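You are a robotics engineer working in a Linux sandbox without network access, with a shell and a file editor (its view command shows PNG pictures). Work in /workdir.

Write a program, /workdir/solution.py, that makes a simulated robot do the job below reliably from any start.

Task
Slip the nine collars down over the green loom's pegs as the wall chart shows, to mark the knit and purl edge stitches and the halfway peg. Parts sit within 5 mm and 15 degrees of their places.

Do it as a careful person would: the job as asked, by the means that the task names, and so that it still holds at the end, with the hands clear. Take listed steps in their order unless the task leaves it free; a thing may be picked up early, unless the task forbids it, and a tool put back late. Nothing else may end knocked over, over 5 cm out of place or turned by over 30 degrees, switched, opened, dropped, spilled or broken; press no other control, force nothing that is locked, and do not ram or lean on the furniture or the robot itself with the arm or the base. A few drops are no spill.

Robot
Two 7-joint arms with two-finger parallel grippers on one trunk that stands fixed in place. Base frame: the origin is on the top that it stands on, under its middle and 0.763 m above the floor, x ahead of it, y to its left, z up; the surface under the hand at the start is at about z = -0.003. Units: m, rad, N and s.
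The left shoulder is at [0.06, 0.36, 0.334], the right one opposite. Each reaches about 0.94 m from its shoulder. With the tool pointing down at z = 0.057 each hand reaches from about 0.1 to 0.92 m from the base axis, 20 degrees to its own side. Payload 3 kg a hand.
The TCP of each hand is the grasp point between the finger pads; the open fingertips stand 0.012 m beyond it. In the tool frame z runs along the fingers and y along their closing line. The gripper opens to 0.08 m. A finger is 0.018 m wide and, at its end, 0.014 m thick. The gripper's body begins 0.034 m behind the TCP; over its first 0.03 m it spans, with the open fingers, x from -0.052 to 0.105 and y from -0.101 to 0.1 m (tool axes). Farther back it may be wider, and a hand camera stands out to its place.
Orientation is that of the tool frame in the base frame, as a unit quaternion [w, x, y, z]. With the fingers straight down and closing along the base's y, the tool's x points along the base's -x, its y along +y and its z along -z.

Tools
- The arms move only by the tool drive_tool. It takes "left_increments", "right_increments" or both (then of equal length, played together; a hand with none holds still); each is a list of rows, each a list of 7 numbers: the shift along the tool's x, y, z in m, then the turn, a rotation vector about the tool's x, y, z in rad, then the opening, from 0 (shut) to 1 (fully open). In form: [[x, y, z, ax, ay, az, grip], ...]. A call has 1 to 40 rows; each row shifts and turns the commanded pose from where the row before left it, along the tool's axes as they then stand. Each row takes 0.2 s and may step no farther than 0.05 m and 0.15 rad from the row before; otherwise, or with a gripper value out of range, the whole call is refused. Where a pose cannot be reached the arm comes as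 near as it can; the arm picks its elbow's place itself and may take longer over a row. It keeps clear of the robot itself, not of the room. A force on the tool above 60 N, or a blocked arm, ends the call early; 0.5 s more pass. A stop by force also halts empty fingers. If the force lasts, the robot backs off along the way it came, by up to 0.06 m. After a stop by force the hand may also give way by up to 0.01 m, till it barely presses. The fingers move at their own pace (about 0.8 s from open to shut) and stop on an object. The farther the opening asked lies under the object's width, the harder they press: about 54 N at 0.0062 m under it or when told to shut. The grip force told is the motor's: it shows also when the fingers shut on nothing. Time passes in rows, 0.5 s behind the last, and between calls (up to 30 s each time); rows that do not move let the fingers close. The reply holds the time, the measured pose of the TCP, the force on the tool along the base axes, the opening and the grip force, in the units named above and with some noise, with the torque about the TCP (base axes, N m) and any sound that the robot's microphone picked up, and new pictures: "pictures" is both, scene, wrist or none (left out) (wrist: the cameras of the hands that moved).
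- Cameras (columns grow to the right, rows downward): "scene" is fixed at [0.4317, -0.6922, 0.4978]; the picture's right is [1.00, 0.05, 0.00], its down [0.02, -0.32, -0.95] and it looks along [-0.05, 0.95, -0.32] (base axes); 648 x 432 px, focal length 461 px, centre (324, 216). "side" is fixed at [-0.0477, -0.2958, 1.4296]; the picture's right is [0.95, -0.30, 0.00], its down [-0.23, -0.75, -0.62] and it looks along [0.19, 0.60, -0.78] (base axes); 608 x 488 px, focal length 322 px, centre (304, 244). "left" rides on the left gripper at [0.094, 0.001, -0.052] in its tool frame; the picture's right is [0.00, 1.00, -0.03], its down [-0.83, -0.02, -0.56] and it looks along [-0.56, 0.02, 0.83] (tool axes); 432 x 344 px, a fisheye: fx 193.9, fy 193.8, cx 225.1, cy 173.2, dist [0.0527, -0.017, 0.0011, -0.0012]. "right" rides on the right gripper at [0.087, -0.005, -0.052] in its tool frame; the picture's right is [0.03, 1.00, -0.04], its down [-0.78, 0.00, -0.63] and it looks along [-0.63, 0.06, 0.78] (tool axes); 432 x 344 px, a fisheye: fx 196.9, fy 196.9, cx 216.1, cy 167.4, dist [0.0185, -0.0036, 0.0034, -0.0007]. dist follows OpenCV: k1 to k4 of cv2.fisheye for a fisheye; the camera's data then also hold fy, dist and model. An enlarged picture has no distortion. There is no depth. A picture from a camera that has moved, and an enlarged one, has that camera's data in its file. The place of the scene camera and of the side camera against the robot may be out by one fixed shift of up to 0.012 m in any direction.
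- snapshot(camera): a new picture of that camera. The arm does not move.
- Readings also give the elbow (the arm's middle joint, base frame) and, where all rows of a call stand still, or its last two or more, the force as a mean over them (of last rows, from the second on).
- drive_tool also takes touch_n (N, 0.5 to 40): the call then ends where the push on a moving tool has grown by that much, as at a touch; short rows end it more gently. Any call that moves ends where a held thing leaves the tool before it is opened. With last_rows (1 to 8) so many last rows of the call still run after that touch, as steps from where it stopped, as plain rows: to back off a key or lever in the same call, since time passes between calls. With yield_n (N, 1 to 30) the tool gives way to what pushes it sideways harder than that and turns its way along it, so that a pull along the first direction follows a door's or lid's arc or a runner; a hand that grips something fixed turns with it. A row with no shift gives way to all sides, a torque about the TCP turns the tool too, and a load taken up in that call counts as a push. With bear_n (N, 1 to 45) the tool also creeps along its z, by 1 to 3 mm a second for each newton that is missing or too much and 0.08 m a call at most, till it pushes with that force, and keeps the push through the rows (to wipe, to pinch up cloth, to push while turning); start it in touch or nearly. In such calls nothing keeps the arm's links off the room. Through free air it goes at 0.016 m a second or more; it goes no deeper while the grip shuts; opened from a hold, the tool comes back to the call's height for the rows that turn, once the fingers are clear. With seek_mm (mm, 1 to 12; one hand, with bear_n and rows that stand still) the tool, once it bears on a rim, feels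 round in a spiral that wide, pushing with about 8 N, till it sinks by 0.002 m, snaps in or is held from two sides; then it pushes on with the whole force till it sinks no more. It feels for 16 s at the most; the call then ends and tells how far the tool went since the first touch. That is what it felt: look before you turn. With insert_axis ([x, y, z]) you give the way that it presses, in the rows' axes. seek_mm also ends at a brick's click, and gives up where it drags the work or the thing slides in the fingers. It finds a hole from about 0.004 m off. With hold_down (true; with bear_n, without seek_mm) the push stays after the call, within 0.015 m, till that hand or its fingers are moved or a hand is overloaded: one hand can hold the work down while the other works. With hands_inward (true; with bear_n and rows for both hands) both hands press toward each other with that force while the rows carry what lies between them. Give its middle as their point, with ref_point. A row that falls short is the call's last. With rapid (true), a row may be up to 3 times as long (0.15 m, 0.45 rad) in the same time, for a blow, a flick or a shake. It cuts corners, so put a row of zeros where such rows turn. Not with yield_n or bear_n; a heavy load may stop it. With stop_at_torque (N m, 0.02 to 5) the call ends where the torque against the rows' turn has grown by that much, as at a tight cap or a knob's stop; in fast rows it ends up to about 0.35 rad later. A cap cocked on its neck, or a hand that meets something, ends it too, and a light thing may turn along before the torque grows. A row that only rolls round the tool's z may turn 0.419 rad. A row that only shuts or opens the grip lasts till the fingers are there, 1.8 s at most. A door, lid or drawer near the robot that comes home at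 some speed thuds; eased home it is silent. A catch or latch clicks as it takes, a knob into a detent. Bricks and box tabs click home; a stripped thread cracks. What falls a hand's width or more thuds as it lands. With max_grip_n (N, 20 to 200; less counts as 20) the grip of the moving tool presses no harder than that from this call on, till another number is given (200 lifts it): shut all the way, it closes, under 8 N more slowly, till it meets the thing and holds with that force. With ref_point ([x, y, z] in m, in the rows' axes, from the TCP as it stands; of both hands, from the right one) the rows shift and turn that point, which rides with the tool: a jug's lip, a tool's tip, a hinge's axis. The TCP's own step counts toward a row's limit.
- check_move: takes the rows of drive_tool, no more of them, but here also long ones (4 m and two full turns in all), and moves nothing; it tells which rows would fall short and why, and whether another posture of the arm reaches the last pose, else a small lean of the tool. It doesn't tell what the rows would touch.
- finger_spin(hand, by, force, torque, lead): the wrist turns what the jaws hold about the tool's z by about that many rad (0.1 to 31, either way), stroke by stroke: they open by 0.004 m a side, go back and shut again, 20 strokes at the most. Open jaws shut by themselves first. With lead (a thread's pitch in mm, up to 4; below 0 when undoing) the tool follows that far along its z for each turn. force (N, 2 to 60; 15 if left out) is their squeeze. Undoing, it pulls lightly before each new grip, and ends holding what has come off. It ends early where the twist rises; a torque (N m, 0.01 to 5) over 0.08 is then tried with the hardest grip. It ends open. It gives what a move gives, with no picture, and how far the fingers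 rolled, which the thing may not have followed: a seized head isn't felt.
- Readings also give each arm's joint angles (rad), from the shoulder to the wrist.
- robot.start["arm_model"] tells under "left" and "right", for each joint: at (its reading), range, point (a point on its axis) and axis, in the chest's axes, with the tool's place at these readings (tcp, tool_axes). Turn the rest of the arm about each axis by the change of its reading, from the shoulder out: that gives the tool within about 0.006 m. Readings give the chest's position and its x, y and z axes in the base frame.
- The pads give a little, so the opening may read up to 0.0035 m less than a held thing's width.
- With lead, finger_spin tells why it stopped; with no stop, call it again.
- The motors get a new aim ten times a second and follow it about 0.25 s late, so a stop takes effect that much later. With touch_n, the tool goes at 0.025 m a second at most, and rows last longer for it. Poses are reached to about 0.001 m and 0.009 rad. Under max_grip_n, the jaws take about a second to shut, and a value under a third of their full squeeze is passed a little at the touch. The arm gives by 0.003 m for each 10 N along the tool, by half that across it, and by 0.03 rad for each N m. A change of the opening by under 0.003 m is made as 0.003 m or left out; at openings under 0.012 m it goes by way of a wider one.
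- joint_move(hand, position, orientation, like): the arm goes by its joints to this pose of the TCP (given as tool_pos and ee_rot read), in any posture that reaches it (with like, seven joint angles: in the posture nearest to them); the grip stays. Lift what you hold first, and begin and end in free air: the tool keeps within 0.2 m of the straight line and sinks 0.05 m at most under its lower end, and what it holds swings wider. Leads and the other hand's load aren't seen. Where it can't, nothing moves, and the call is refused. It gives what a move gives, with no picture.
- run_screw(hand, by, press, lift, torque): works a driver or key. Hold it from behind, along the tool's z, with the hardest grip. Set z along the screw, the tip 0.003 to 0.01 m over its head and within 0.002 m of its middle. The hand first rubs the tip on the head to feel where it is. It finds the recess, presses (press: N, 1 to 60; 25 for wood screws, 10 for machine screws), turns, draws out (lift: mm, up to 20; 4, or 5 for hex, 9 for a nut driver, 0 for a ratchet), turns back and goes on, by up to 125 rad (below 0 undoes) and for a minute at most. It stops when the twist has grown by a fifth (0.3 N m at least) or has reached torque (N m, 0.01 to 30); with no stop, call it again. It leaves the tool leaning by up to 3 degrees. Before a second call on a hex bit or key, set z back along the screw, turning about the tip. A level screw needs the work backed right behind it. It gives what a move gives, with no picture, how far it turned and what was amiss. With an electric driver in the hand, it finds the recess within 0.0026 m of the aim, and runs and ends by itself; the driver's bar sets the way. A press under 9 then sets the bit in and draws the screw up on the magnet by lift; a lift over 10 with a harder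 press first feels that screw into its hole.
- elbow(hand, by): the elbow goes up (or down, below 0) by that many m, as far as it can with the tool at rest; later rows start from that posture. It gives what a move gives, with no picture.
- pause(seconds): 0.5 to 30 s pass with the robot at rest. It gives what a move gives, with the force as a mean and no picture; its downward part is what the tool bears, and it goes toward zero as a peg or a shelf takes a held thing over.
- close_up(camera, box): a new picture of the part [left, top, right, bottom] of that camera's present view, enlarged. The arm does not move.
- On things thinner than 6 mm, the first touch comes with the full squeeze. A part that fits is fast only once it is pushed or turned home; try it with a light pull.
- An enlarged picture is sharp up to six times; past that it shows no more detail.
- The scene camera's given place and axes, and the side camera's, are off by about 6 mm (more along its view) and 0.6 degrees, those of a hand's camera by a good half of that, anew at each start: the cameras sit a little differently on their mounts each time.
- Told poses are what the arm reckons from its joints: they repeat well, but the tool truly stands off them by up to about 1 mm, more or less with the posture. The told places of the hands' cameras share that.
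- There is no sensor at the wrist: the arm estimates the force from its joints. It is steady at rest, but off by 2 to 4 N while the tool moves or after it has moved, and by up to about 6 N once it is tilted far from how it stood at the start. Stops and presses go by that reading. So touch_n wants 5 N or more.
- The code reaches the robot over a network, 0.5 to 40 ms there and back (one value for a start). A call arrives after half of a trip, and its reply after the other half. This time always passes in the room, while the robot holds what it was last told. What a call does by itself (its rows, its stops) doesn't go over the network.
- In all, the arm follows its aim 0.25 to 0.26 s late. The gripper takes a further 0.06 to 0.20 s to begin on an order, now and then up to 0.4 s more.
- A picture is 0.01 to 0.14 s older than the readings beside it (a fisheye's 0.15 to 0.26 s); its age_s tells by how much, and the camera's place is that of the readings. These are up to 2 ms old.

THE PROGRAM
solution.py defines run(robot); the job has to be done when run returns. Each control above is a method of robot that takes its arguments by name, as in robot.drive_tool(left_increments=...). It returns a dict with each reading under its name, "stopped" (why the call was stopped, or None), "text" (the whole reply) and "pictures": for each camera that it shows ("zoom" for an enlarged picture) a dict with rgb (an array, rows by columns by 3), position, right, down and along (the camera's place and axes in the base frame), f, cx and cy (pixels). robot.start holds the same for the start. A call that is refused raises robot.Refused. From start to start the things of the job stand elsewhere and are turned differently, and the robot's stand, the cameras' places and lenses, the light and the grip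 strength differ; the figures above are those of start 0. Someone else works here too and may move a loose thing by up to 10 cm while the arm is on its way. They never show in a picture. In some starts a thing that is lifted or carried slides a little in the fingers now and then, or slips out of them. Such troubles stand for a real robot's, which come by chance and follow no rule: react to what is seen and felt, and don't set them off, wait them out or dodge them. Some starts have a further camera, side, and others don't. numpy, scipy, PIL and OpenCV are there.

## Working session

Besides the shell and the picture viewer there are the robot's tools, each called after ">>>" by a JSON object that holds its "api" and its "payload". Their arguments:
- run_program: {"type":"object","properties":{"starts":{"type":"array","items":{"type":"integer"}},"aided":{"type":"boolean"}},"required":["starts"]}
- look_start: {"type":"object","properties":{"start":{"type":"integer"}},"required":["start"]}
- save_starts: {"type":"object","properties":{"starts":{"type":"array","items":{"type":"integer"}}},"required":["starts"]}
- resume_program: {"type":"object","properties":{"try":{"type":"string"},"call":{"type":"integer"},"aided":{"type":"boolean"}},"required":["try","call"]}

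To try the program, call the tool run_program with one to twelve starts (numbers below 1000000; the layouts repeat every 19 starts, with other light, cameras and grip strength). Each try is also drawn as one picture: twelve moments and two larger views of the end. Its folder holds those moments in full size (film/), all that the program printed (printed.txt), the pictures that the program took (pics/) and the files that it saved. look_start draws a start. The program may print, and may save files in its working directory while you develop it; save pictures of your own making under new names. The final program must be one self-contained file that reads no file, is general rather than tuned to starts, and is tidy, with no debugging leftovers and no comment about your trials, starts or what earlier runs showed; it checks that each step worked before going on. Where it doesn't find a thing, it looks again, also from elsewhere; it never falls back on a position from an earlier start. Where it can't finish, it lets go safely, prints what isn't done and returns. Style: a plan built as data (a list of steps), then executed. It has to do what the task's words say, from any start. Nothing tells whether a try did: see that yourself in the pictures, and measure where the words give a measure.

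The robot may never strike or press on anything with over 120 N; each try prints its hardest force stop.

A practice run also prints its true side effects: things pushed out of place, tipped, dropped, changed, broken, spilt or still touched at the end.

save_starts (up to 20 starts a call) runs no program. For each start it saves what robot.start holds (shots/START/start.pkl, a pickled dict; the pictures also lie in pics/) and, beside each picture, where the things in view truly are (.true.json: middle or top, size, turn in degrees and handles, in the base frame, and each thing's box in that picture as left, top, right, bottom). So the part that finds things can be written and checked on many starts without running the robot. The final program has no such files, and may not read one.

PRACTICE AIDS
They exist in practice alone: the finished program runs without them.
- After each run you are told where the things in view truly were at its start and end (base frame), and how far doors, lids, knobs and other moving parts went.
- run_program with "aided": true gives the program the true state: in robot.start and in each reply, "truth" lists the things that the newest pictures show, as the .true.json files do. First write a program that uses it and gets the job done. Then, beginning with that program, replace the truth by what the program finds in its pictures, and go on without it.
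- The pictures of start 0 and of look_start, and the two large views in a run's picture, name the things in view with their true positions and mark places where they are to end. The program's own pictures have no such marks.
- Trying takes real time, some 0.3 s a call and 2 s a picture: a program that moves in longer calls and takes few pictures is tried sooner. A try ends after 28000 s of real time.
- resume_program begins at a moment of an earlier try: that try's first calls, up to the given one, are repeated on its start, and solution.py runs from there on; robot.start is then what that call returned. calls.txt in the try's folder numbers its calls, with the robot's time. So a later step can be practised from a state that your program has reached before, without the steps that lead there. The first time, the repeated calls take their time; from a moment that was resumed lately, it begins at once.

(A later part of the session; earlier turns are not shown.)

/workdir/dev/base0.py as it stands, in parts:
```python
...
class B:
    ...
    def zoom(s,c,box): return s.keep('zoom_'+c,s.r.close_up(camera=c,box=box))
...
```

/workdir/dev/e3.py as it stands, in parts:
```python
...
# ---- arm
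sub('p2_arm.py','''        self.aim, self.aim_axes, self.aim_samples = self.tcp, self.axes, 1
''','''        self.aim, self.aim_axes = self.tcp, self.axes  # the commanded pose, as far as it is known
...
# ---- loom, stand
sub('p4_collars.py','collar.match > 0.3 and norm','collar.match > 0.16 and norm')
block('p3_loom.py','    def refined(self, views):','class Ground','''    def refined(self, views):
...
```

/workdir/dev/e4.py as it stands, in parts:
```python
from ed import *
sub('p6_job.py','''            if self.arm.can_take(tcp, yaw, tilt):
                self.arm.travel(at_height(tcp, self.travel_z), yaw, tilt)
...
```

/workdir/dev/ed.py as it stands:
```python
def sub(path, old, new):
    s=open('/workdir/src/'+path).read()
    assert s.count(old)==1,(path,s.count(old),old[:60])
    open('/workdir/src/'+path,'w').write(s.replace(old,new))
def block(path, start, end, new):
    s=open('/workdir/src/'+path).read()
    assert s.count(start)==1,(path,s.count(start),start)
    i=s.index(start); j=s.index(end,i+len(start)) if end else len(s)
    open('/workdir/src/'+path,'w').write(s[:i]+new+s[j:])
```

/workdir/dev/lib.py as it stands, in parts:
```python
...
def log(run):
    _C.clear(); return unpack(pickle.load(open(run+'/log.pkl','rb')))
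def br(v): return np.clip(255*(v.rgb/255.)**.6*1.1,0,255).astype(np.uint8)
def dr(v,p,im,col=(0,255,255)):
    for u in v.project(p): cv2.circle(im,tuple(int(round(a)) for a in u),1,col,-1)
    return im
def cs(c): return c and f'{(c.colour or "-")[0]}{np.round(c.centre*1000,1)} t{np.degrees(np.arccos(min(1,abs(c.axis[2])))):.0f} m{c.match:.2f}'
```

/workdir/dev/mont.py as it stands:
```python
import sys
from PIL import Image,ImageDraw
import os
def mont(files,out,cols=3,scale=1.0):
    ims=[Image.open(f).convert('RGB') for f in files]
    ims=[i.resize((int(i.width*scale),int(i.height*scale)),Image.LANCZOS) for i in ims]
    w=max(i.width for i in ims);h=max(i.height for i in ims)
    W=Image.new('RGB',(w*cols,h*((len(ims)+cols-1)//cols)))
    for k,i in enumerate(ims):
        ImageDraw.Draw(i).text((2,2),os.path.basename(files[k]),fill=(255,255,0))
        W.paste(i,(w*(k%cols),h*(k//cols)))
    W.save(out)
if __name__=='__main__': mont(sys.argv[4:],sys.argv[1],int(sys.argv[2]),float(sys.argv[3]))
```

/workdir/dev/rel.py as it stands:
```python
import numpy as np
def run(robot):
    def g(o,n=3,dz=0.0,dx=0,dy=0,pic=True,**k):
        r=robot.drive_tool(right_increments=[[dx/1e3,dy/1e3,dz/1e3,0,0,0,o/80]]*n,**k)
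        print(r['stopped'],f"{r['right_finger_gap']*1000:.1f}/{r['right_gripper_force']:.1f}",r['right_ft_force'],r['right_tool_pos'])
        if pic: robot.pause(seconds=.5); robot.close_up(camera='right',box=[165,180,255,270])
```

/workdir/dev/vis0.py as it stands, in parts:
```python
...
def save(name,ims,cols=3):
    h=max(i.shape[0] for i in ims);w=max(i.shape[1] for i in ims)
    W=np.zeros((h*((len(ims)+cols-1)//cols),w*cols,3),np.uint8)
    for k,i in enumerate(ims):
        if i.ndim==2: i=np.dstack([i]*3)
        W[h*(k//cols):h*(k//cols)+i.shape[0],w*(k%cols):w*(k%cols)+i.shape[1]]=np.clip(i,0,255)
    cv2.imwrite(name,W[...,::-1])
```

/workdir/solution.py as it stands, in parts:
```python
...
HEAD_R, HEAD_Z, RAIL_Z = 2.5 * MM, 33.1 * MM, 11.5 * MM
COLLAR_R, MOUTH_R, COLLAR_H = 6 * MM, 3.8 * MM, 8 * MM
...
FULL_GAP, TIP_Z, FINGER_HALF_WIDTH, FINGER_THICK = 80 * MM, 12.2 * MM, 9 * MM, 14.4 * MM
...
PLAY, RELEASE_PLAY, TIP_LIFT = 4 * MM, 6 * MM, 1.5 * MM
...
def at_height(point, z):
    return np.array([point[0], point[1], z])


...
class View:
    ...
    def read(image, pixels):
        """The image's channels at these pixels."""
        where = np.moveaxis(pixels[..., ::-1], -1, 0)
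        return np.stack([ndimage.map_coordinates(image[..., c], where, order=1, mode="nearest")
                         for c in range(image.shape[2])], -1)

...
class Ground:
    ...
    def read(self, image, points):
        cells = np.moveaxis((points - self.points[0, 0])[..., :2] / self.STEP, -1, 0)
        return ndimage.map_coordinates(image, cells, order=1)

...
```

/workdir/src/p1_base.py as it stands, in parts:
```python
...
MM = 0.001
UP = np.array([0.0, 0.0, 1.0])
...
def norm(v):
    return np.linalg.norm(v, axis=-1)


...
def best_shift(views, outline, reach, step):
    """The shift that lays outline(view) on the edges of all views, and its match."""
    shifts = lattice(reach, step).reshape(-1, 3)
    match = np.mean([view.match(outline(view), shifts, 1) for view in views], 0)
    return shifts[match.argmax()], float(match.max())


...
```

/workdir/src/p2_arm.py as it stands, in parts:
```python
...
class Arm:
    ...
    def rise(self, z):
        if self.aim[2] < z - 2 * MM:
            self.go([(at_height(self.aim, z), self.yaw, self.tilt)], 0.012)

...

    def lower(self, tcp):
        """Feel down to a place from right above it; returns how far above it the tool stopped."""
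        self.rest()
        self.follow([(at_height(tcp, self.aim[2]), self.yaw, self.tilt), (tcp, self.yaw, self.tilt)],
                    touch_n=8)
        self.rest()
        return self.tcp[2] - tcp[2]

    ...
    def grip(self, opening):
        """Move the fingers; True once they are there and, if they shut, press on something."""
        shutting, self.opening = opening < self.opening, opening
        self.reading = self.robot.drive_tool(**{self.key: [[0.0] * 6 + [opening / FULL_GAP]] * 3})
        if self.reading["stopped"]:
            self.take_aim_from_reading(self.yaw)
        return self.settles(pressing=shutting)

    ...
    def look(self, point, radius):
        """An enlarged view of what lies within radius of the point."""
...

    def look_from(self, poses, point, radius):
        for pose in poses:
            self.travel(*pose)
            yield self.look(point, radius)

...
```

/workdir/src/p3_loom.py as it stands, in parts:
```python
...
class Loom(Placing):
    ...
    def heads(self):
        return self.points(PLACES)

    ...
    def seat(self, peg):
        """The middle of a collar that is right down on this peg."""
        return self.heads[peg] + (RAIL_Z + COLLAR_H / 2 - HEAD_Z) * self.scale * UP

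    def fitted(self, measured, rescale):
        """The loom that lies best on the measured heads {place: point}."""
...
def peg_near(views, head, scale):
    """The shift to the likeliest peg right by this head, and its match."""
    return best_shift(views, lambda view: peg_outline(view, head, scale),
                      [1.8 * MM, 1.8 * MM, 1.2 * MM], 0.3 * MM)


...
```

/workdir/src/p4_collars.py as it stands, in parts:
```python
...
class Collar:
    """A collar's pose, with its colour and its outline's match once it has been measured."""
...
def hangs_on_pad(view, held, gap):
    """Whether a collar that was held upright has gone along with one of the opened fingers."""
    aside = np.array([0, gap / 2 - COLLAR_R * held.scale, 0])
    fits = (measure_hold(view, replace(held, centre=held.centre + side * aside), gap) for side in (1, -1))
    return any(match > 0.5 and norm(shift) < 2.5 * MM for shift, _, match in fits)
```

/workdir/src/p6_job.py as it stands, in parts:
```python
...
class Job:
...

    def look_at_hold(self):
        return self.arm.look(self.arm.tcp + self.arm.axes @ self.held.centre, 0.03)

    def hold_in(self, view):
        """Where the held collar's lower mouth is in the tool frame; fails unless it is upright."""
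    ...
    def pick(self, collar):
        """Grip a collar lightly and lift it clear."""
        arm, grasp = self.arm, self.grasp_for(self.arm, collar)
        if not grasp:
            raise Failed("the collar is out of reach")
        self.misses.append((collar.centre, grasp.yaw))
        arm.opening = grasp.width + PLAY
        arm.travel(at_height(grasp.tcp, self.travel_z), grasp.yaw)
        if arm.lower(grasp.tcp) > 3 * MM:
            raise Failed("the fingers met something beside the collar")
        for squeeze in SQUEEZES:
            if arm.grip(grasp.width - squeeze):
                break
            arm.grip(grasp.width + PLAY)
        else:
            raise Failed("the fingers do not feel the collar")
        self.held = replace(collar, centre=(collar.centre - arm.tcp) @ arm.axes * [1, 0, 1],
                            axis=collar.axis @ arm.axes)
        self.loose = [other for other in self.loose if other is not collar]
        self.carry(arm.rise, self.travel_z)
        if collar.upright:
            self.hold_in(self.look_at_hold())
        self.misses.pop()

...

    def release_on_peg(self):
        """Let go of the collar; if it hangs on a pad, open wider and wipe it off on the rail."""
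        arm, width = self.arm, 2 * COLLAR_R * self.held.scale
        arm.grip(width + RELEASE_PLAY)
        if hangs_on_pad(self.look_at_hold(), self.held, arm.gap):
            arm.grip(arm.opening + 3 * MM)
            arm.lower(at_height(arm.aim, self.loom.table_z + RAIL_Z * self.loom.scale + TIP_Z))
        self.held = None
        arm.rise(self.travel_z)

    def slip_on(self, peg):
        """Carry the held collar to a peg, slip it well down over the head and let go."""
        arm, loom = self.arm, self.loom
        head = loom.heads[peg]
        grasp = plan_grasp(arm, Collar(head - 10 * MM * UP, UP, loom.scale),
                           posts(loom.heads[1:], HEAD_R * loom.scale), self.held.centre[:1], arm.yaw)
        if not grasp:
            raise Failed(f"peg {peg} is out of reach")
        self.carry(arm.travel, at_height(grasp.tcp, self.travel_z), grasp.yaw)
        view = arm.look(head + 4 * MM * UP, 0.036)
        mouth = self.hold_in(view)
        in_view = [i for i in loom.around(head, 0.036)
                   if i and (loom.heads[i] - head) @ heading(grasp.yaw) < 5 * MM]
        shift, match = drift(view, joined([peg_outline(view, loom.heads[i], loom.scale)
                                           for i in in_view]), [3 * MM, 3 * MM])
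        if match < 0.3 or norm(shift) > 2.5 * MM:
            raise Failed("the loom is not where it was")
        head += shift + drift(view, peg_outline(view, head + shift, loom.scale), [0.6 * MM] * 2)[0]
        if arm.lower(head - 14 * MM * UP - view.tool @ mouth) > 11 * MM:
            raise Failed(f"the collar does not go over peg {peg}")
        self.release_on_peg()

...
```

```bash
cd /workdir && awk '$2>309 && $2<321' runs/028_start7/calls.txt; awk '$2>436 && $2<444' runs/028_start7/calls.txt;  python3 - <<'E'
import sys; sys.path.insert(0,'dev')
from lib import *
L=log('runs/028_start7')
for i in (233,298): 
    print([l for l in L[i][1][3].split('\n') if 'right_ft' in l or 'right_tool' in l or 'right_wrist' in l])
    v=L[i-2][1][0]; print((L[i-1][1][1]-v.tcp)@v.tool*1000)
L=log('runs/028_start0')
for i in range(50,96):
    n,a,r,x=L[i]
    if n=='find_collars': print(i,[cs(c) for c in r if c.colour=='white'])
    if n=='measure_collar': print(i,cs(r))
E
```

```text
297 309.1 s pause
298 310.3 s pause
299 311.4 s drive_tool
300 312.5 s pause
301 312.5 s close_up
302 314.1 s drive_tool
303 315.2 s pause
304 315.2 s close_up
305 316.9 s drive_tool
306 318.0 s pause
307 318.9 s drive_tool
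308 318.9 s check_move
309 320.2 s drive_tool
413 438.6 s drive_tool
414 439.7 s pause
415 439.7 s close_up
416 441.4 s drive_tool
417 442.5 s pause
418 443.4 s drive_tool
419 443.4 s check_move
['right_tool_pos: [0.32, 0.1445, 0.0415]', 'right_ft_force: [0.5, -1.9, 0.2]', 'right_wrist_torque: [0.2, -0.02, 0.02]']
[-0.07  0.03 26.6 ]
['right_tool_pos: [0.4008, 0.2379, 0.0407]', 'right_ft_force: [-0.7, -1.9, 0.5]', 'right_wrist_torque: [0.21, -0.1, -0.04]']
[-0.07  1.05 26.24]
54 w[147.1 129.3   0.5] t2 m0.68
72 ['w[183.6  85.4   5.9] t2 m0.96', 'w[213.7 184.    5.9] t5 m0.84', 'w[ 99.7 112.8   5.9] t87 m0.45']
73 ['w[228.6   3.9   5.9] t5 m0.96', 'w[173.5 -20.    5.9] t14 m0.81', 'w[ 227.4 -121.4    5.9] t5 m0.58', 'w[ 237.  -133.1    5.9] t48 m0.55', 'w[327.8  47.5   6. ] t37 m0.35']
82 w[214.8 186.4  -0.1] t3 m0.67
```

```bash
cd /workdir && cp dev/rel.py solution.py; cat >> solution.py <<'E'
    g(9.9,1,dz=8.0,dx=-.4,pic=True)
    for i in range(9): g(9.9,1,dz=1.0,pic=True)
    g(9.9,3,dz=2.0,pic=True)
E
```

```text
(no output)
```

>>> {"api": "resume_program", "payload": {"try": "028_start7", "call": 304}}

```text
start 7: the program ran to its end; ended at 335 s after 33 calls; force stops 0; side effects: collar is still touched; picture: runs/029_start7/film.png
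truly, at the start (base frame, m): serpentine knitting loom middle [0.352, 0.186, 0.013], turned -87.0 degrees; knit peg collar middle [0.227, 0.13, 0.012], turned -97.0 degrees; purl peg collar middle [0.26, 0.031, 0.012], turned 153.0 degrees; knit peg collar middle [0.242, 0.016, 0.012], turned -95.0 degrees; purl peg collar middle [0.181, 0.125, 0.001], turned 98.0 degrees; knit peg collar middle [0.228, 0.043, 0.012], turned -179.0 degrees; purl peg collar middle [0.182, 0.151, 0.001], turned 32.0 degrees; knit peg collar middle [0.265, 0.091, 0.012], turned 155.0 degrees; purl peg collar middle [0.227, 0.097, 0.012], turned -146.0 degrees; halfway peg collar middle [0.236, 0.071, 0.012], turned -100.0 degrees; bead jar lid middle [0.7, -0.075, 0.086], turned -95.0 degrees; bead jar middle [0.7, -0.075, 0.043], turned -95.0 degrees; notions dish middle [0.704, 0.028, 0.013], turned -118.0 degrees; hook pot middle [0.712, 0.159, 0.046], turned -78.0 degrees; crochet hook middle [0.617, 0.074, 0.001], turned -91.0 degrees; crochet hook middle [0.583, 0.057, 0.0], turned -86.0 degrees
truly, at the end (base frame, m): serpentine knitting loom middle [0.353, 0.186, 0.013], turned -86.0 degrees; knit peg collar middle [0.332, 0.133, 0.011], turned -129.0 degrees; purl peg collar middle [0.307, 0.101, 0.013], turned -151.0 degrees; knit peg collar middle [0.309, 0.085, 0.011], turned 12.0 degrees; purl peg collar middle [0.333, 0.116, 0.011], turned 178.0 degrees; knit peg collar middle [0.306, 0.118, 0.011], turned -127.0 degrees; purl peg collar middle [0.312, 0.068, 0.011], turned 10.0 degrees; knit peg collar middle [0.334, 0.1, 0.011], turned -82.0 degrees; purl peg collar middle [0.32, 0.144, 0.021], turned -133.0 degrees; halfway peg collar middle [0.236, 0.071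, 0.012], turned -100.0 degrees; collar stand middle [0.24, 0.075, 0.008], turned -84.0 degrees; crochet hook middle [0.583, 0.057, 0.0], turned -86.0 degrees; crochet hook middle [0.617, 0.074, 0.001], turned -91.0 degrees; lamp remote middle [0.489, -0.127, 0.003], turned -96.0 degrees; pencil middle [0.65, 0.247, 0.001], turned 0.0 degrees; pattern sheet middle [0.634, 0.373, -0.003], its own corners [[0.547, 0.468, -0.003], [0.574, 0.26, -0.003], [0.721, 0.279, -0.003], [0.694, 0.487, -0.003]], 100% lying open
truly, parts that move: lamp key slides from 0 (shut) to 1 (open) mm: -0 at the start, -0 to -0 on the way, -0 at the end; spot key slides from 0 (shut) to 1 (open) mm: -0 at the start, -0 to -0 on the way, -0 at the end; reset key slides from 0 (shut) to 1 (open) mm: -0 at the start, -0 to -0 on the way, -0 at the end
None 9.6/4.0 [0.6, -2.1, 0.8] [0.3198, 0.1446, 0.046]
None 9.6/3.8 [0.3, -1.3, 0.7] [0.3199, 0.1444, 0.0455]
None 9.6/3.5 [0.6, -1.6, 1.5] [0.32, 0.1444, 0.0443]
None 9.6/3.4 [1.7, -1.2, 1.1] [0.3199, 0.1443, 0.0432]
None 9.6/3.3 [0.2, -1.5, 1.4] [0.3198, 0.1443, 0.0423]
None 9.6/3.4 [1.4, -2.2, 2.6] [0.3202, 0.1445, 0.0414]
None 9.9/5.3 [0.3, -2.9, 2.0] [0.3201, 0.1444, 0.0407]
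None 10.7/10.4 [0.7, -2.6, 1.9] [0.32, 0.1443, 0.0393]
None 10.7/9.8 [0.7, -2.1, 1.5] [0.32, 0.1443, 0.0384]
None 10.7/10.2 [-0.3, -2.2, 1.4] [0.32, 0.1442, 0.0372]
None 10.7/10.0 [0.0, -1.5, 0.7] [0.3204, 0.144, 0.0306]
```

```bash
cd /workdir && python3 dev/mont.py v/a.png 4 0.6 runs/029_start7/pics/*zoom*.png
```

```text
(no output)
```

View /workdir/v/a.png

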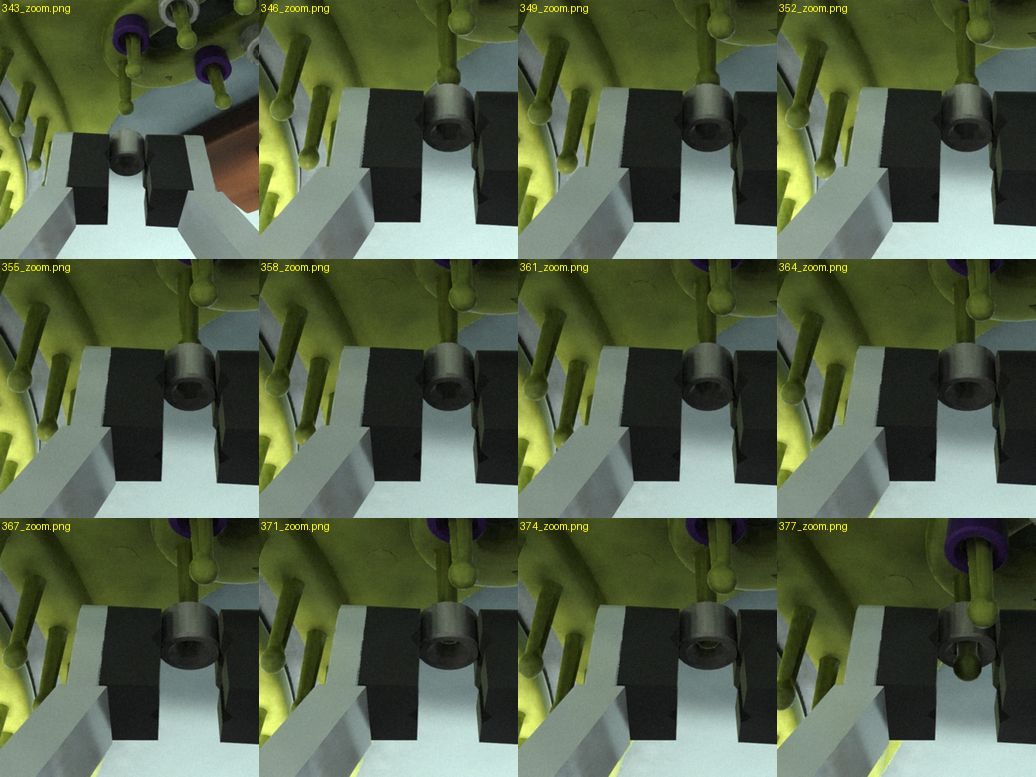

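```bash
cd /workdir && python3 - <<'E'
import sys; sys.path.insert(0,'dev')
from lib import *
print(sorted(round(e[2][2],2) for run in glob.glob('runs/020*') for e in log(run) if e[0]=='down_hold'))
L=log('runs/028_start7'); n,a,r,x=L[4]
vs,loom,places,reach=a
f=loom.fitted(r,False); print(loom,f)
for p in places:
    s,m=peg_near(vs,f.heads[p],loom.scale); print(p,s*1000,round(m,2),end=' | ')
ims=[dr(v,np.array(list(r.values())),dr(v,f.heads[places],br(v),(255,0,0))) for v in vs]
save('v/a.png',ims,2)
E
```

```text
[0.42, 0.49, 0.54, 0.55, 0.58, 0.59, 0.62, 0.63, 0.63, 0.64, 0.64, 0.69, 0.69, 0.69, 0.7, 0.7, 0.7, 0.73, 0.73, 0.74, 0.75, 0.75, 0.76, 0.76, 0.77, 0.78, 0.81, 0.81]
Loom(centre=array([0.35, 0.18, 0.03]), yaw=np.float64(-1.513110440060299), scale=np.float64(0.9310975737319027)) Loom(centre=array([0.35, 0.18, 0.03]), yaw=-1.50620044472822, scale=0.9310975737319027)
132 [ 0.  -1.2 -1.2] 0.57 | 133 [ 0.  -0.6  0. ] 0.64 | 134 [ 0.3 -0.3  0. ] 0.71 | 135 [ 0.   0.  -0.3] 0.71 | 136 [0.9 0.9 0.3] 0.56 | 137 [ 0.3  1.8 -1.2] 0.56 | 0 [-1.8 -1.2  0.9] 0.2 | 1 [-0.6  0.6  0.3] 0.65 | 2 [-0.3 -0.3  1.2] 0.52 | 3 [-0.6 -0.3 -1.2] 0.48 | 4 [-0.3 -0.9 -1.2] 0.44 | 5 [-0.6 -0.9 -0.3] 0.5 | 
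```

View /workdir/v/a.png

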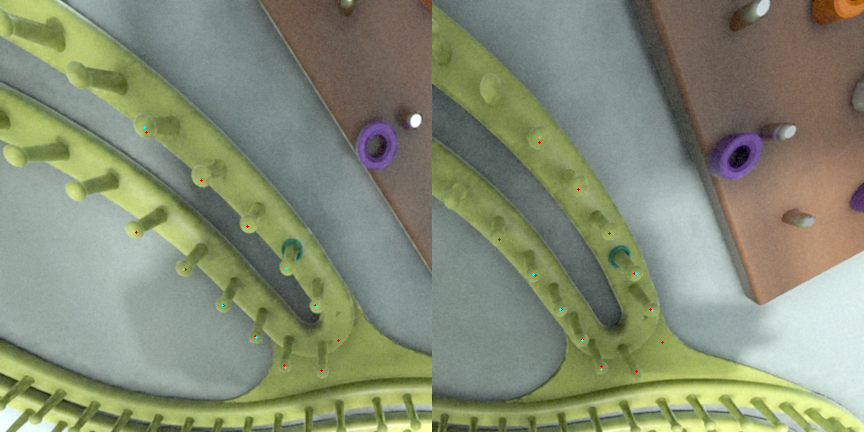

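```bash
cd /workdir && cat > dev/s7.py <<'E'
from lib import *
pos=[];neg=[]
for run in sys.argv[1:]:
  L=log(run)
  for i,(n,a,r,x) in enumerate(L):
    if n=='measure_pegs' and len(r)>7: loom=a[1].fitted(r,False)
    if n=='slip_on': peg=a[1]
    if n in('hangs_on_pad','down_hold'):
        v=a[0]; seat=loom.seat(peg)
        _,down=best_shift([v],Collar(seat+MM*UP,UP,loom.scale).outline,[2*MM,2*MM,MM],.4*MM)
        if n=='down_hold': pos.append((round(r[2],2),round(down,2)))
        else: neg.append((round(max([e[2][2] for e in L[i+1:i+3] if e[0]=='measure_hold' and norm(e[2][0])<2.5*MM],default=0),2),round(down,2)))
print('pos',sorted(pos,key=lambda p:p[0]-p[1])[:12]); print('neg',sorted(neg,key=lambda p:p[1]-p[0])[:10])
E
python3 dev/s7.py runs/020* runs/028*
```

```text
pos [(0.42, 0.34), (0.49, 0.33), (0.58, 0.31), (0.54, 0.26), (0.55, 0.25), (0.64, 0.33), (0.59, 0.27), (0.63, 0.3), (0.69, 0.34), (0.69, 0.34), (0.62, 0.27), (0.74, 0.35)]
neg [(0.5, 0.3), (0.52, 0.39), (0.44, 0.37), (0.44, 0.38), (0.58, 0.52), (0.31, 0.26), (0.43, 0.42), (0.28, 0.28), (0.4, 0.43), (0.45, 0.48)]
```

```bash
cd /workdir && python3 - <<'E'
import sys; sys.path.insert(0,'dev')
from ed import *
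sub('p4_collars.py','any(match > 0.5 and','any(match > 0.6 and')
block('p6_job.py','    def release_on_peg(','    def slip_on(','''    def release_on_peg(self):
        """Let go of the collar; if it hangs on a pad, open wider and wipe it off on the rail."""
        arm, loom = self.arm, self.loom
        arm.grip(2 * COLLAR_R * loom.scale + RELEASE_PLAY)
        held, self.held = self.held, None
        arm.rise(loom.centre[2] + 8 * MM)
        if hangs_on_pad(arm.look_at_hold(held), held, arm.gap):
            arm.grip(arm.opening + 3 * MM)
            arm.lower(at_height(arm.aim, loom.table_z + RAIL_Z * loom.scale + TIP_Z))
        arm.rise(self.travel_z)

''')
sub('p6_job.py','''    def look_at_hold(self):
        return self.arm.look(self.arm.tcp + self.arm.axes @ self.held.centre, 0.03)

''','')
sub('p6_job.py','self.hold_in(self.look_at_hold())','self.hold_in(arm.look_at_hold(self.held))')
sub('p2_arm.py','''    def look_from(self''','''    def look_at_hold(self, held):
        return self.look(self.tcp + self.axes @ held.centre, 0.03)

    def look_from(self''')
sub('p2_arm.py','''    def lower(self, tcp):''','''    def lower(self, tcp, pace=5 * MM):''')
sub('p2_arm.py','''                    touch_n=8)''','''                    pace, touch_n=8)''')
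sub('p6_job.py','''        if arm.lower(head - 14 * MM * UP - view.tool @ mouth) > 11 * MM:
''','''        down = head - 14 * MM * UP - view.tool @ mouth
        if arm.lower(down, pace=2 * MM) > 4 * MM and arm.lower(down, pace=1 * MM) > 11 * MM:
''')
E
cat src/p*.py dev/wrap.py > solution.py; python3 -c "import ast;ast.parse(open('solution.py').read())"
```

```text
(no output)
```

>>> {"api": "run_program", "payload": {"starts": [11,15,16,17,18,21]}}

```text
start 11: the program ran to its end; ended at 528 s after 472 calls; force stops 0; side effects: none; picture: runs/030_start11/film.png
truly, at the start (base frame, m): serpentine knitting loom middle [0.348, 0.147, 0.013], turned -88.0 degrees; knit peg collar middle [0.203, 0.086, 0.012], turned -37.0 degrees; purl peg collar middle [0.236, 0.035, 0.012], turned 38.0 degrees; knit peg collar middle [0.207, 0.046, 0.012], turned -118.0 degrees; purl peg collar middle [0.188, 0.008, 0.012], turned 3.0 degrees; knit peg collar middle [0.229, 0.002, 0.012], turned 39.0 degrees; purl peg collar middle [0.239, 0.065, 0.012], turned 50.0 degrees; knit peg collar middle [0.239, -0.026, 0.012], turned -143.0 degrees; purl peg collar middle [0.197, -0.048, 0.012], turned -123.0 degrees; halfway peg collar middle [0.186, -0.027, 0.012], turned -95.0 degrees; pattern sheet middle [0.633, 0.33, -0.004], its own corners [[0.548, 0.426, -0.004], [0.571, 0.217, -0.004], [0.718, 0.234, -0.004], [0.695, 0.442, -0.004]], 100% lying open; bead jar lid middle [0.685, -0.145, 0.085], turned -138.0 degrees; lamp remote middle [0.446, -0.194, 0.002], turned -85.0 degrees; pencil middle [0.639, 0.202, 0.0], turned 3.0 degrees; bead jar middle [0.685, -0.145, 0.042], turned -138.0 degrees; loom hook middle [0.253, 0.508, 0.001],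 turned 18.0 degrees
truly, at the end (base frame, m): serpentine knitting loom middle [0.351, 0.146, 0.013], turned -87.0 degrees; knit peg collar middle [0.327, 0.09, 0.011], turned -40.0 degrees; purl peg collar middle [0.328, 0.071, 0.011], turned 148.0 degrees; knit peg collar middle [0.302, 0.038, 0.011], turned -146.0 degrees; purl peg collar middle [0.315, 0.101, 0.011], turned 48.0 degrees; knit peg collar middle [0.3, 0.074, 0.011], turned 96.0 degrees; purl peg collar middle [0.304, 0.02, 0.011], turned 146.0 degrees; knit peg collar middle [0.328, 0.054, 0.011], turned -41.0 degrees; purl peg collar middle [0.3, 0.056, 0.013], turned -82.0 degrees; coil stitch marker middle [0.3, 0.057, 0.008], turned -87.0 degrees; crochet hook middle [0.576, 0.041, -0.001], turned -83.0 degrees; collar stand middle [0.212, 0.018, 0.007], turned -89.0 degrees; crochet hook middle [0.637, 0.007, 0.0], turned -82.0 degrees; hook pot middle [0.69, 0.117, 0.047], turned -83.0 degrees; pencil middle [0.639, 0.202, 0.0], turned 3.0 degrees; lamp remote middle [0.446, -0.194, 0.002], turned -85.0 degrees
truly, parts that move: count key slides from 0 (shut) to 1 (open) mm: -0 at the start, -0 to -0 on the way, -0 at the end; lamp key slides from 0 (shut) to 1 (open) mm: -0 at the start, -0 to -0 on the way, -0 at the end
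Setback (knit collar on peg 136): the collar has moved between the fingers
All nine collars are down on their pegs.

start 15: the program ran to its end; ended at 396 s after 372 calls; force stops 0; side effects: none; picture: runs/030_start15/film.png
truly, at the start (base frame, m): serpentine knitting loom middle [0.41, 0.062, 0.016], turned -100.0 degrees; knit peg collar middle [0.214, 0.033, 0.002], turned -52.0 degrees; purl peg collar middle [0.24, 0.005, 0.015], turned 126.0 degrees; knit peg collar middle [0.21, -0.087, 0.015], turned -41.0 degrees; purl peg collar middle [0.275, -0.029, 0.015], turned 5.0 degrees; knit peg collar middle [0.261, -0.057, 0.015], turned -16.0 degrees; purl peg collar middle [0.257, -0.084, 0.015], turned -17.0 degrees; knit peg collar middle [0.235, -0.055, 0.015], turned 18.0 degrees; purl peg collar middle [0.202, -0.021, 0.002], turned -91.0 degrees; halfway peg collar middle [0.28, 0.02, 0.015], turned -54.0 degrees; bead jar lid middle [0.71, -0.309, 0.087], turned -87.0 degrees; bead jar middle [0.71, -0.309, 0.045], turned -87.0 degrees; lamp key middle [0.51, -0.228, 0.011], slid to -0.0 (shut 0.0, open 0.001); spot key middle [0.495, -0.244, 0.011], slid to -0.0 (shut 0.0, open 0.001); lamp remote middle [0.513, -0.224, 0.004], turned -133.0 degrees; notions dish middle [0.693, -0.179, 0.014], turned -68.0 degrees
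truly, at the end (base frame, m): serpentine knitting loom middle [0.409, 0.059, 0.016], turned -100.0 degrees; knit peg collar middle [0.339, -0.035, 0.013], turned -91.0 degrees; purl peg collar middle [0.337, -0.053, 0.013], turned 125.0 degrees; knit peg collar middle [0.345, 0.001, 0.013], turned -7.0 degrees; purl peg collar middle [0.365, 0.024, 0.013], turned 81.0 degrees; knit peg collar middle [0.369, -0.025, 0.013], turned 4.0 degrees; purl peg collar middle [0.371, -0.008, 0.013], turned 4.0 degrees; knit peg collar middle [0.374, 0.01, 0.013], turned 2.0 degrees; purl peg collar middle [0.34, -0.016, 0.015], turned -146.0 degrees; collar stand middle [0.249, -0.047, 0.01], turned -102.0 degrees; crochet hook middle [0.561, -0.076, 0.001], turned -100.0 degrees; loom hook middle [0.349, 0.399, 0.003], turned 32.0 degrees; pencil middle [0.694, 0.021, 0.002], turned 16.0 degrees; pattern sheet middle [0.698, 0.18, -0.002], its own corners [[0.63, 0.289, -0.002], [0.618, 0.079, -0.001], [0.766, 0.071, -0.002], [0.777, 0.281, -0.002]], 100% lying open; yarn cake middle [0.466, -0.627, 0.029], turned 138.0 degrees; crochet hook middle [0.619, -0.152, 0.002], turned -125.0 degrees
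truly, parts that move: lamp key slides from 0 (shut) to 1 (open) mm: -0 at the start, -0 to -0 on the way, -0 at the end; spot key slides from 0 (shut) to 1 (open) mm: -0 at the start, -0 to -0 on the way, -0 at the end
All nine collars are down on their pegs.

start 16: the program ran to its end; ended at 444 s after 413 calls; force stops 0; side effects: none; picture: runs/030_start16/film.png
truly, at the start (base frame, m): serpentine knitting loom middle [0.416, 0.029, 0.012], turned -96.0 degrees; knit peg collar middle [0.242, -0.026, 0.011], turned 166.0 degrees; purl peg collar middle [0.238, -0.05, 0.011], turned 119.0 degrees; knit peg collar middle [0.206, -0.067, 0.0], turned -14.0 degrees; purl peg collar middle [0.252, -0.083, 0.011], turned -173.0 degrees; knit peg collar middle [0.248, -0.142, 0.011], turned -143.0 degrees; knit peg collar middle [0.276, -0.037, 0.011], turned -128.0 degrees; purl peg collar middle [0.239, -0.11, 0.011], turned 22.0 degrees; halfway peg collar middle [0.279, -0.113, 0.011], turned 142.0 degrees; bead jar lid middle [0.697, -0.313, 0.085], turned -96.0 degrees; spot key middle [0.515, -0.318, 0.009], slid to -0.0 (shut 0.0, open 0.001); lamp key middle [0.51, -0.296, 0.009], slid to -0.0 (shut 0.0, open 0.001); lamp remote middle [0.508, -0.292, 0.002], turned -78.0 degrees; bead jar middle [0.697, -0.313, 0.043], turned -96.0 degrees; crochet hook middle [0.571, -0.159, -0.001], turned -85.0 degrees; leftover yarn middle [0.645, -0.491, 0.015]
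truly, at the end (base frame, m): serpentine knitting loom middle [0.416, 0.032, 0.012], turned -96.0 degrees; knit peg collar middle [0.358, -0.059, 0.01], turned 152.0 degrees; purl peg collar middle [0.357, -0.075, 0.01], turned 119.0 degrees; knit peg collar middle [0.387, -0.016, 0.01], turned -83.0 degrees; purl peg collar middle [0.379, -0.004, 0.01], turned 146.0 degrees; knit peg collar middle [0.384, -0.049, 0.01], turned 102.0 degrees; purl peg collar middle [0.359, -0.042, 0.012], turned -30.0 degrees; knit peg collar middle [0.36, -0.026, 0.01], turned 173.0 degrees; purl peg collar middle [0.386, -0.032, 0.01], turned 38.0 degrees; collar stand middle [0.254, -0.08, 0.007], turned -89.0 degrees; loom hook middle [0.368, 0.384, 0.002], turned -15.0 degrees; crochet hook middle [0.571, -0.159, -0.001], turned -85.0 degrees; pencil middle [0.688, -0.026, 0.0], turned 9.0 degrees; pattern sheet middle [0.702, 0.152, -0.004], its own corners [[0.633, 0.26, -0.004], [0.624, 0.05, -0.004], [0.771, 0.043, -0.004], [0.781, 0.253, -0.004]], 100% lying open; crochet hook middle [0.634, -0.14, 0.0], turned -101.0 degrees; yarn cake middle [0.476, -0.657, 0.025], turned 138.0 degrees
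truly, parts that move: spot key slides from 0 (shut) to 1 (open) mm: -0 at the start, -0 to -0 on the way, -0 at the end; lamp key slides from 0 (shut) to 1 (open) mm: -0 at the start, -0 to -0 on the way, -0 at the end
Setback (purl collar on peg 2): the fingers met something beside the collar
All nine collars are down on their pegs.

start 17: the program ran to its end; ended at 524 s after 474 calls; force stops 0; side effects: none; picture: runs/030_start17/film.png
truly, at the start (base frame, m): serpentine knitting loom middle [0.345, 0.077, 0.01], turned -82.0 degrees; knit peg collar middle [0.248, -0.099, 0.009], turned -108.0 degrees; purl peg collar middle [0.186, -0.062, -0.004], turned -89.0 degrees; knit peg collar middle [0.189, -0.022, -0.004], turned 84.0 degrees; purl peg collar middle [0.246, 0.041, 0.009], turned -142.0 degrees; knit peg collar middle [0.234, -0.045, 0.009], turned -68.0 degrees; purl peg collar middle [0.178, 0.01, -0.004], turned -82.0 degrees; knit peg collar middle [0.261, -0.064, 0.009], turned 151.0 degrees; purl peg collar middle [0.218, 0.017, 0.009], turned 125.0 degrees; halfway peg collar middle [0.233, -0.076, 0.009], turned -120.0 degrees; bead jar lid middle [0.718, -0.166, 0.081], turned -99.0 degrees; bead jar middle [0.718, -0.166, 0.038], turned -99.0 degrees; lamp key middle [0.499, -0.245, 0.004], slid to -0.0 (shut 0.0, open 0.001); lamp remote middle [0.501, -0.24, -0.002], turned -124.0 degrees; spot key middle [0.487, -0.263, 0.004], slid to -0.0 (shut 0.0, open 0.001); pattern sheet middle [0.609, 0.288, -0.008], its own corners [[0.515, 0.375, -0.008], [0.56, 0.17, -0.008], [0.704, 0.202, -0.008], [0.659, 0.407, -0.008]], 100% lying open
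truly, at the end (base frame, m): serpentine knitting loom middle [0.345, 0.077, 0.01], turned -81.0 degrees; knit peg collar middle [0.327, 0.016, 0.007], turned -68.0 degrees; purl peg collar middle [0.31, -0.058, 0.007], turned -53.0 degrees; knit peg collar middle [0.333, -0.021, 0.007], turned 170.0 degrees; purl peg collar middle [0.302, -0.021, 0.01], turned -136.0 degrees; knit peg collar middle [0.306, -0.04, 0.007], turned -112.0 degrees; purl peg collar middle [0.313, 0.027, 0.007], turned -10.0 degrees; knit peg collar middle [0.3, -0.003, 0.007], turned 157.0 degrees; purl peg collar middle [0.33, -0.003, 0.007], turned 83.0 degrees; collar stand middle [0.239, -0.038, 0.003], turned -73.0 degrees; crochet hook middle [0.583, -0.005, -0.005], turned -77.0 degrees; crochet hook middle [0.623, 0.004, -0.004], turned -67.0 degrees; pencil middle [0.634, 0.169, -0.004], turned 8.0 degrees; hook pot middle [0.69, 0.056, 0.037], turned -98.0 degrees; pattern sheet middle [0.609, 0.288, -0.008], its own corners [[0.515, 0.375, -0.008], [0.56, 0.17, -0.008], [0.704, 0.202, -0.008], [0.659, 0.407, -0.008]], 100% lying open
truly, parts that move: lamp key slides from 0 (shut) to 1 (open) mm: -0 at the start, -0 to -0 on the way, -0 at the end; spot key slides from 0 (shut) to 1 (open) mm: -0 at the start, -0 to -0 on the way, -0 at the end; yarn scale tare button slides from 0 (shut) to 2 (open) mm: -0 at the start, -0 to -0 on the way, -0 at the end; count key slides from 0 (shut) to 1 (open) mm: -0 at the start, -0 to -0 on the way, -0 at the end
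Setback (purl collar on peg 137): the fingers do not feel the collar
All nine collars are down on their pegs.

start 18: the program ran to its end; ended at 492 s after 436 calls; force stops 0; side effects: none; picture: runs/030_start18/film.png
truly, at the start (base frame, m): serpentine knitting loom middle [0.351, 0.087, 0.015], turned -82.0 degrees; knit peg collar middle [0.231, 0.019, 0.014], turned 5.0 degrees; purl peg collar middle [0.2, -0.007, 0.014], turned 68.0 degrees; knit peg collar middle [0.211, -0.038, 0.014], turned -104.0 degrees; purl peg collar middle [0.245, -0.086, 0.014], turned -1.0 degrees; knit peg collar middle [0.239, -0.063, 0.014], turned 139.0 degrees; purl peg collar middle [0.198, -0.115, 0.014], turned -93.0 degrees; halfway peg collar middle [0.21, -0.08, 0.014], turned -120.0 degrees; bead jar lid middle [0.733, -0.172, 0.088], turned -112.0 degrees; pencil middle [0.6, 0.148, 0.003], turned 19.0 degrees; bead jar middle [0.733, -0.172, 0.046], turned -112.0 degrees; pattern sheet middle [0.597, 0.294, -0.001], its own corners [[0.502, 0.38, -0.001], [0.548, 0.175, -0.001], [0.693, 0.208, -0.001], [0.647, 0.413, -0.001]], 100% lying open; lamp key middle [0.468, -0.222, 0.012], slid to -0.0 (shut 0.0, open 0.001); hook pot middle [0.688, 0.095, 0.048], turned -55.0 degrees; leftover yarn middle [0.669, -0.349, 0.019]; spot key middle [0.454, -0.239, 0.012], slid to -0.0 (shut 0.0, open 0.001)
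truly, at the end (base frame, m): serpentine knitting loom middle [0.353, 0.086, 0.015], turned -82.0 degrees; knit peg collar middle [0.317, -0.018, 0.013], turned 15.0 degrees; purl peg collar middle [0.324, 0.042, 0.013], turned 140.0 degrees; knit peg collar middle [0.337, 0.032, 0.013], turned 161.0 degrees; purl peg collar middle [0.322, -0.034, 0.013], turned 104.0 degrees; knit peg collar middle [0.34, -0.001, 0.013], turned -41.0 degrees; purl peg collar middle [0.339, 0.015, 0.013], turned 57.0 degrees; knit peg collar middle [0.313, 0.016, 0.013], turned 148.0 degrees; purl peg collar middle [0.314, 0.0, 0.015], turned -170.0 degrees; halfway peg collar middle [0.396, 0.139, 0.013], turned -175.0 degrees; crochet hook middle [0.579, 0.008, 0.002], turned -85.0 degrees; pencil middle [0.6, 0.148, 0.003], turned 19.0 degrees; collar stand middle [0.223, -0.049, 0.01], turned -85.0 degrees; hook pot middle [0.688, 0.095, 0.048], turned -55.0 degrees; crochet hook middle [0.635, -0.048, 0.003], turned -72.0 degrees; pattern sheet middle [0.597, 0.294, -0.001], its own corners [[0.502, 0.38, -0.001], [0.548, 0.175, -0.001], [0.693, 0.208, -0.001], [0.647, 0.413, -0.001]], 100% lying open
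truly, parts that move: lamp key slides from 0 (shut) to 1 (open) mm: -0 at the start, -0 to -0 on the way, -0 at the end; spot key slides from 0 (shut) to 1 (open) mm: -0 at the start, -0 to -0 on the way, -0 at the end; yarn scale tare button slides from 0 (shut) to 2 (open) mm: -0 at the start, -0 to -0 on the way, -0 at the end
Setback (purl collar on peg 2): the collar does not show between the fingers
All nine collars are down on their pegs.

start 21: the program ran to its end; ended at 388 s after 378 calls; force stops 0; side effects: none; picture: runs/030_start21/film.png
truly, at the start (base frame, m): serpentine knitting loom middle [0.354, 0.109, 0.015], turned -84.0 degrees; knit peg collar middle [0.204, 0.004, 0.014], turned 2.0 degrees; purl peg collar middle [0.208, 0.046, 0.014], turned 47.0 degrees; knit peg collar middle [0.25, -0.011, 0.014], turned 67.0 degrees; purl peg collar middle [0.224, -0.115, 0.014], turned 119.0 degrees; knit peg collar middle [0.232, -0.089, 0.014], turned -10.0 degrees; purl peg collar middle [0.202, -0.028, 0.014], turned 152.0 degrees; knit peg collar middle [0.254, -0.069, 0.014], turned -102.0 degrees; purl peg collar middle [0.223, -0.052, 0.014], turned -163.0 degrees; halfway peg collar middle [0.254, -0.044, 0.014], turned 111.0 degrees; bead jar lid middle [0.77, -0.143, 0.086], turned -54.0 degrees; bead jar middle [0.77, -0.143, 0.044], turned -54.0 degrees; leftover yarn middle [0.657, -0.312, 0.016]; lamp key middle [0.516, -0.183, 0.01], slid to -0.0 (shut 0.0, open 0.001); spot key middle [0.511, -0.204, 0.01], slid to -0.0 (shut 0.0, open 0.001); lamp remote middle [0.516, -0.178, 0.003], turned -103.0 degrees
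truly, at the end (base frame, m): serpentine knitting loom middle [0.353, 0.106, 0.015], turned -84.0 degrees; knit peg collar middle [0.336, 0.012, 0.013], turned -38.0 degrees; purl peg collar middle [0.334, 0.03, 0.012], turned 60.0 degrees; knit peg collar middle [0.305, 0.031, 0.012], turned 77.0 degrees; purl peg collar middle [0.307, 0.013, 0.014], turned 139.0 degrees; knit peg collar middle [0.309, -0.005, 0.013], turned 54.0 degrees; purl peg collar middle [0.312, -0.023, 0.013], turned 149.0 degrees; knit peg collar middle [0.332, 0.048, 0.012], turned -100.0 degrees; purl peg collar middle [0.319, 0.06, 0.012], turned -136.0 degrees; collar stand middle [0.235, -0.03, 0.009], turned -84.0 degrees; crochet hook middle [0.589, 0.018, 0.0], turned -79.0 degrees; crochet hook middle [0.625, 0.009, 0.001], turned -88.0 degrees; pencil middle [0.652, 0.144, 0.001], turned 15.0 degrees; hook pot middle [0.696, 0.08, 0.041], turned -86.0 degrees; lamp key middle [0.516, -0.183, 0.01], slid to -0.0 (shut 0.0, open 0.001); lamp remote middle [0.516, -0.178, 0.003], turned -103.0 degrees
truly, parts that move: lamp key slides from 0 (shut) to 1 (open) mm: -0 at the start, -0 to -0 on the way, -0 at the end; spot key slides from 0 (shut) to 1 (open) mm: -0 at the start, -0 to -0 on the way, -0 at the end
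All nine collars are down on their pegs.
```

```bash
cd /workdir && python3 dev/brief.py runs/030* | grep -E "==|F\]|HANGS|STOP|DOWN|none|!|loom[2-9]|mer-"; ls runs/030_start11 runs/030_start11/film; cat > dev/fin.py <<'E'
import sys,glob,cv2,numpy as np
from vis0 import save
ims=[]
for run in sys.argv[1:]:
    fs=sorted(glob.glob(run+'/pics/*zoom.png'),key=lambda f:int(f.split('/')[-1].split('_')[0]))
    for f in (fs[-3],fs[-1]):
        im=cv2.imread(f)[...,::-1]; im=np.clip(255*(im/255.)**.6*1.1,0,255).astype(np.uint8)
        im=cv2.resize(im[60:420,36:396],(200,200),interpolation=cv2.INTER_AREA); cv2.putText(im,run.split('start')[1],(3,14),0,.5,(255,0,0)); ims.append(im)
save('v/a.png',ims,6)
E
python3 dev/fin.py runs/030*
```

```text
== runs/030_start11
209 p mer-0.3 lo0.5,-0 g10.7:11.2/2 mh-.5,.0,1.00 >136 [F] mh4.7,.2,.91 DOWN0.0 lo0.8,2/2N STOP  the force on the tool c 
220 survey (none230) 
285 w mer2.9 lo0.2,-0 g10.6:10.8/1 mh.4,.0,.95 >137 mh.7,.0,.91 dr0.4 lo0.6,10/3N STOP  the held thing left the lo0.5,0/4N  4:0.4 
315 o mer3.6 lo0.3,-1 g10.6:11.2/3 mh-.1,.0,.89 >69 mh-.3,.0,.96 dr0.6 lo0.2,9/4N STOP  the held thing left the lo0.3,0/3N  3:0.5 0:0.5 loom1.6 
== runs/030_start15
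112 w mer3.9 lo0.4,0 g10.6:10.8/2 mh.3,.0,.95 >4 mh.2,.0,.87 dr0.3 lo0.4,-1/6N HANGS 1:0.6 lo0.4,1 loom2.0 
141 p mer-1.2 lo0.1,0 g10.6:10.8/1 mh.8,.1,.94 >134 mh.7,.1,.92 dr0.4 lo0.8,0/5N  3:0.4 
196 p mer-0.3 lo0.4,-0 g10.6:11.0/2 mh.3,.1,.93 >136 mh.4,.2,.78 dr0.9 lo0.2,-1/6N  4:0.4 
== runs/030_start16
23 p mer2.7 lo0.3,0 g9.6:9.1/4 mh.3,.1,.93 >1 mh.5,.2,.90 dr1.0 lo0.1,0/3N  4:0.5 loom3.4 
56 w mer4.0 [F] lo0.5,6 STOP  the force on the tool c 
169 p mer-0.2 lo0.6,-0 g9.6:9.5/3 mh.5,.0,.99 >134 mh.5,.1,.90 dr0.7 lo0.3,0/6N  5:0.4 loom1.4 
198 w mer4.0 lo0.4,1 g9.6:9.8/1 mh-.6,.0,.98 >135 mh-.5,.0,.87 dr0.6 lo1.1,1/5N  1:0.5 loom2.0 
== runs/030_start17
81 p mer2.3 lo0.6,0 g11.2:11.4/2 STOP  the held thing left the mh.6,.0,.94 >3 mh.7,.1,.95 dr0.4 lo0.2,9/4N STOP  the held thing left the lo0.2,1/4N  5:0.5 
221 w mer2.5 [F] lo0.4,-0 g11.2:11.4/0! g10.8:10.4/0! g11.0:11.4/0! g10.4:10.4/0! 
== runs/030_start18
23 p mer4.0 lo0.2,0 g9.8:10.1/1 mh-.1,.0,.97 >1 mh.0,.1,.96 dr0.2 lo0.7,1/1N STOP  the force on the tool c  5:0.5 
59 w mer4.0 [F] lo0.2,0 g9.8:10.3/2 mh.0,-.1,.27 DOWN0.0 lo0.4,-0 
== runs/030_start21
23 p mer4.0 lo0.3,-0 g10.8:11.9/17 mh-.6,.0,.97 >1 mh-.5,.1,.94 dr0.6 lo0.6,15/17N STOP  the force on the tool c lo0.3,-0/16N  5:0.4 (none53) 
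60 w mer4.0 lo0.4,0 g10.8:10.6/1 mh-.5,.0,.99 >2 mh-.5,.1,.71 dr0.8 lo0.2,1  3:0.5 loom3.3 
88 p mer3.0 lo0.2,1 g10.8:11.1/2 mh.4,.0,.99 >3 mh.4,.0,.94 dr0.1 lo0.2,15/2N STOP  the held thing left the lo0.2,-0/4N   
252 o mer4.0 lo0.4,1 g10.8:11.8/18 mh-.6,.0,.96 >69 mh-.7,.0,.92 dr1.1 lo0.1,-1/14N  2:0.5 loom2.2 
runs/030_start11:
calls.txt
film
film.png
log.pkl
pics
printed.txt
solution.py

runs/030_start11/film:
00_0s.png
01_22s.png
02_51s.png
03_77s.png
04_102s.png
05_130s.png
06_176s.png
07_218s.png
08_270s.png
09_334s.png
10_440s.png
11_528s.png
```

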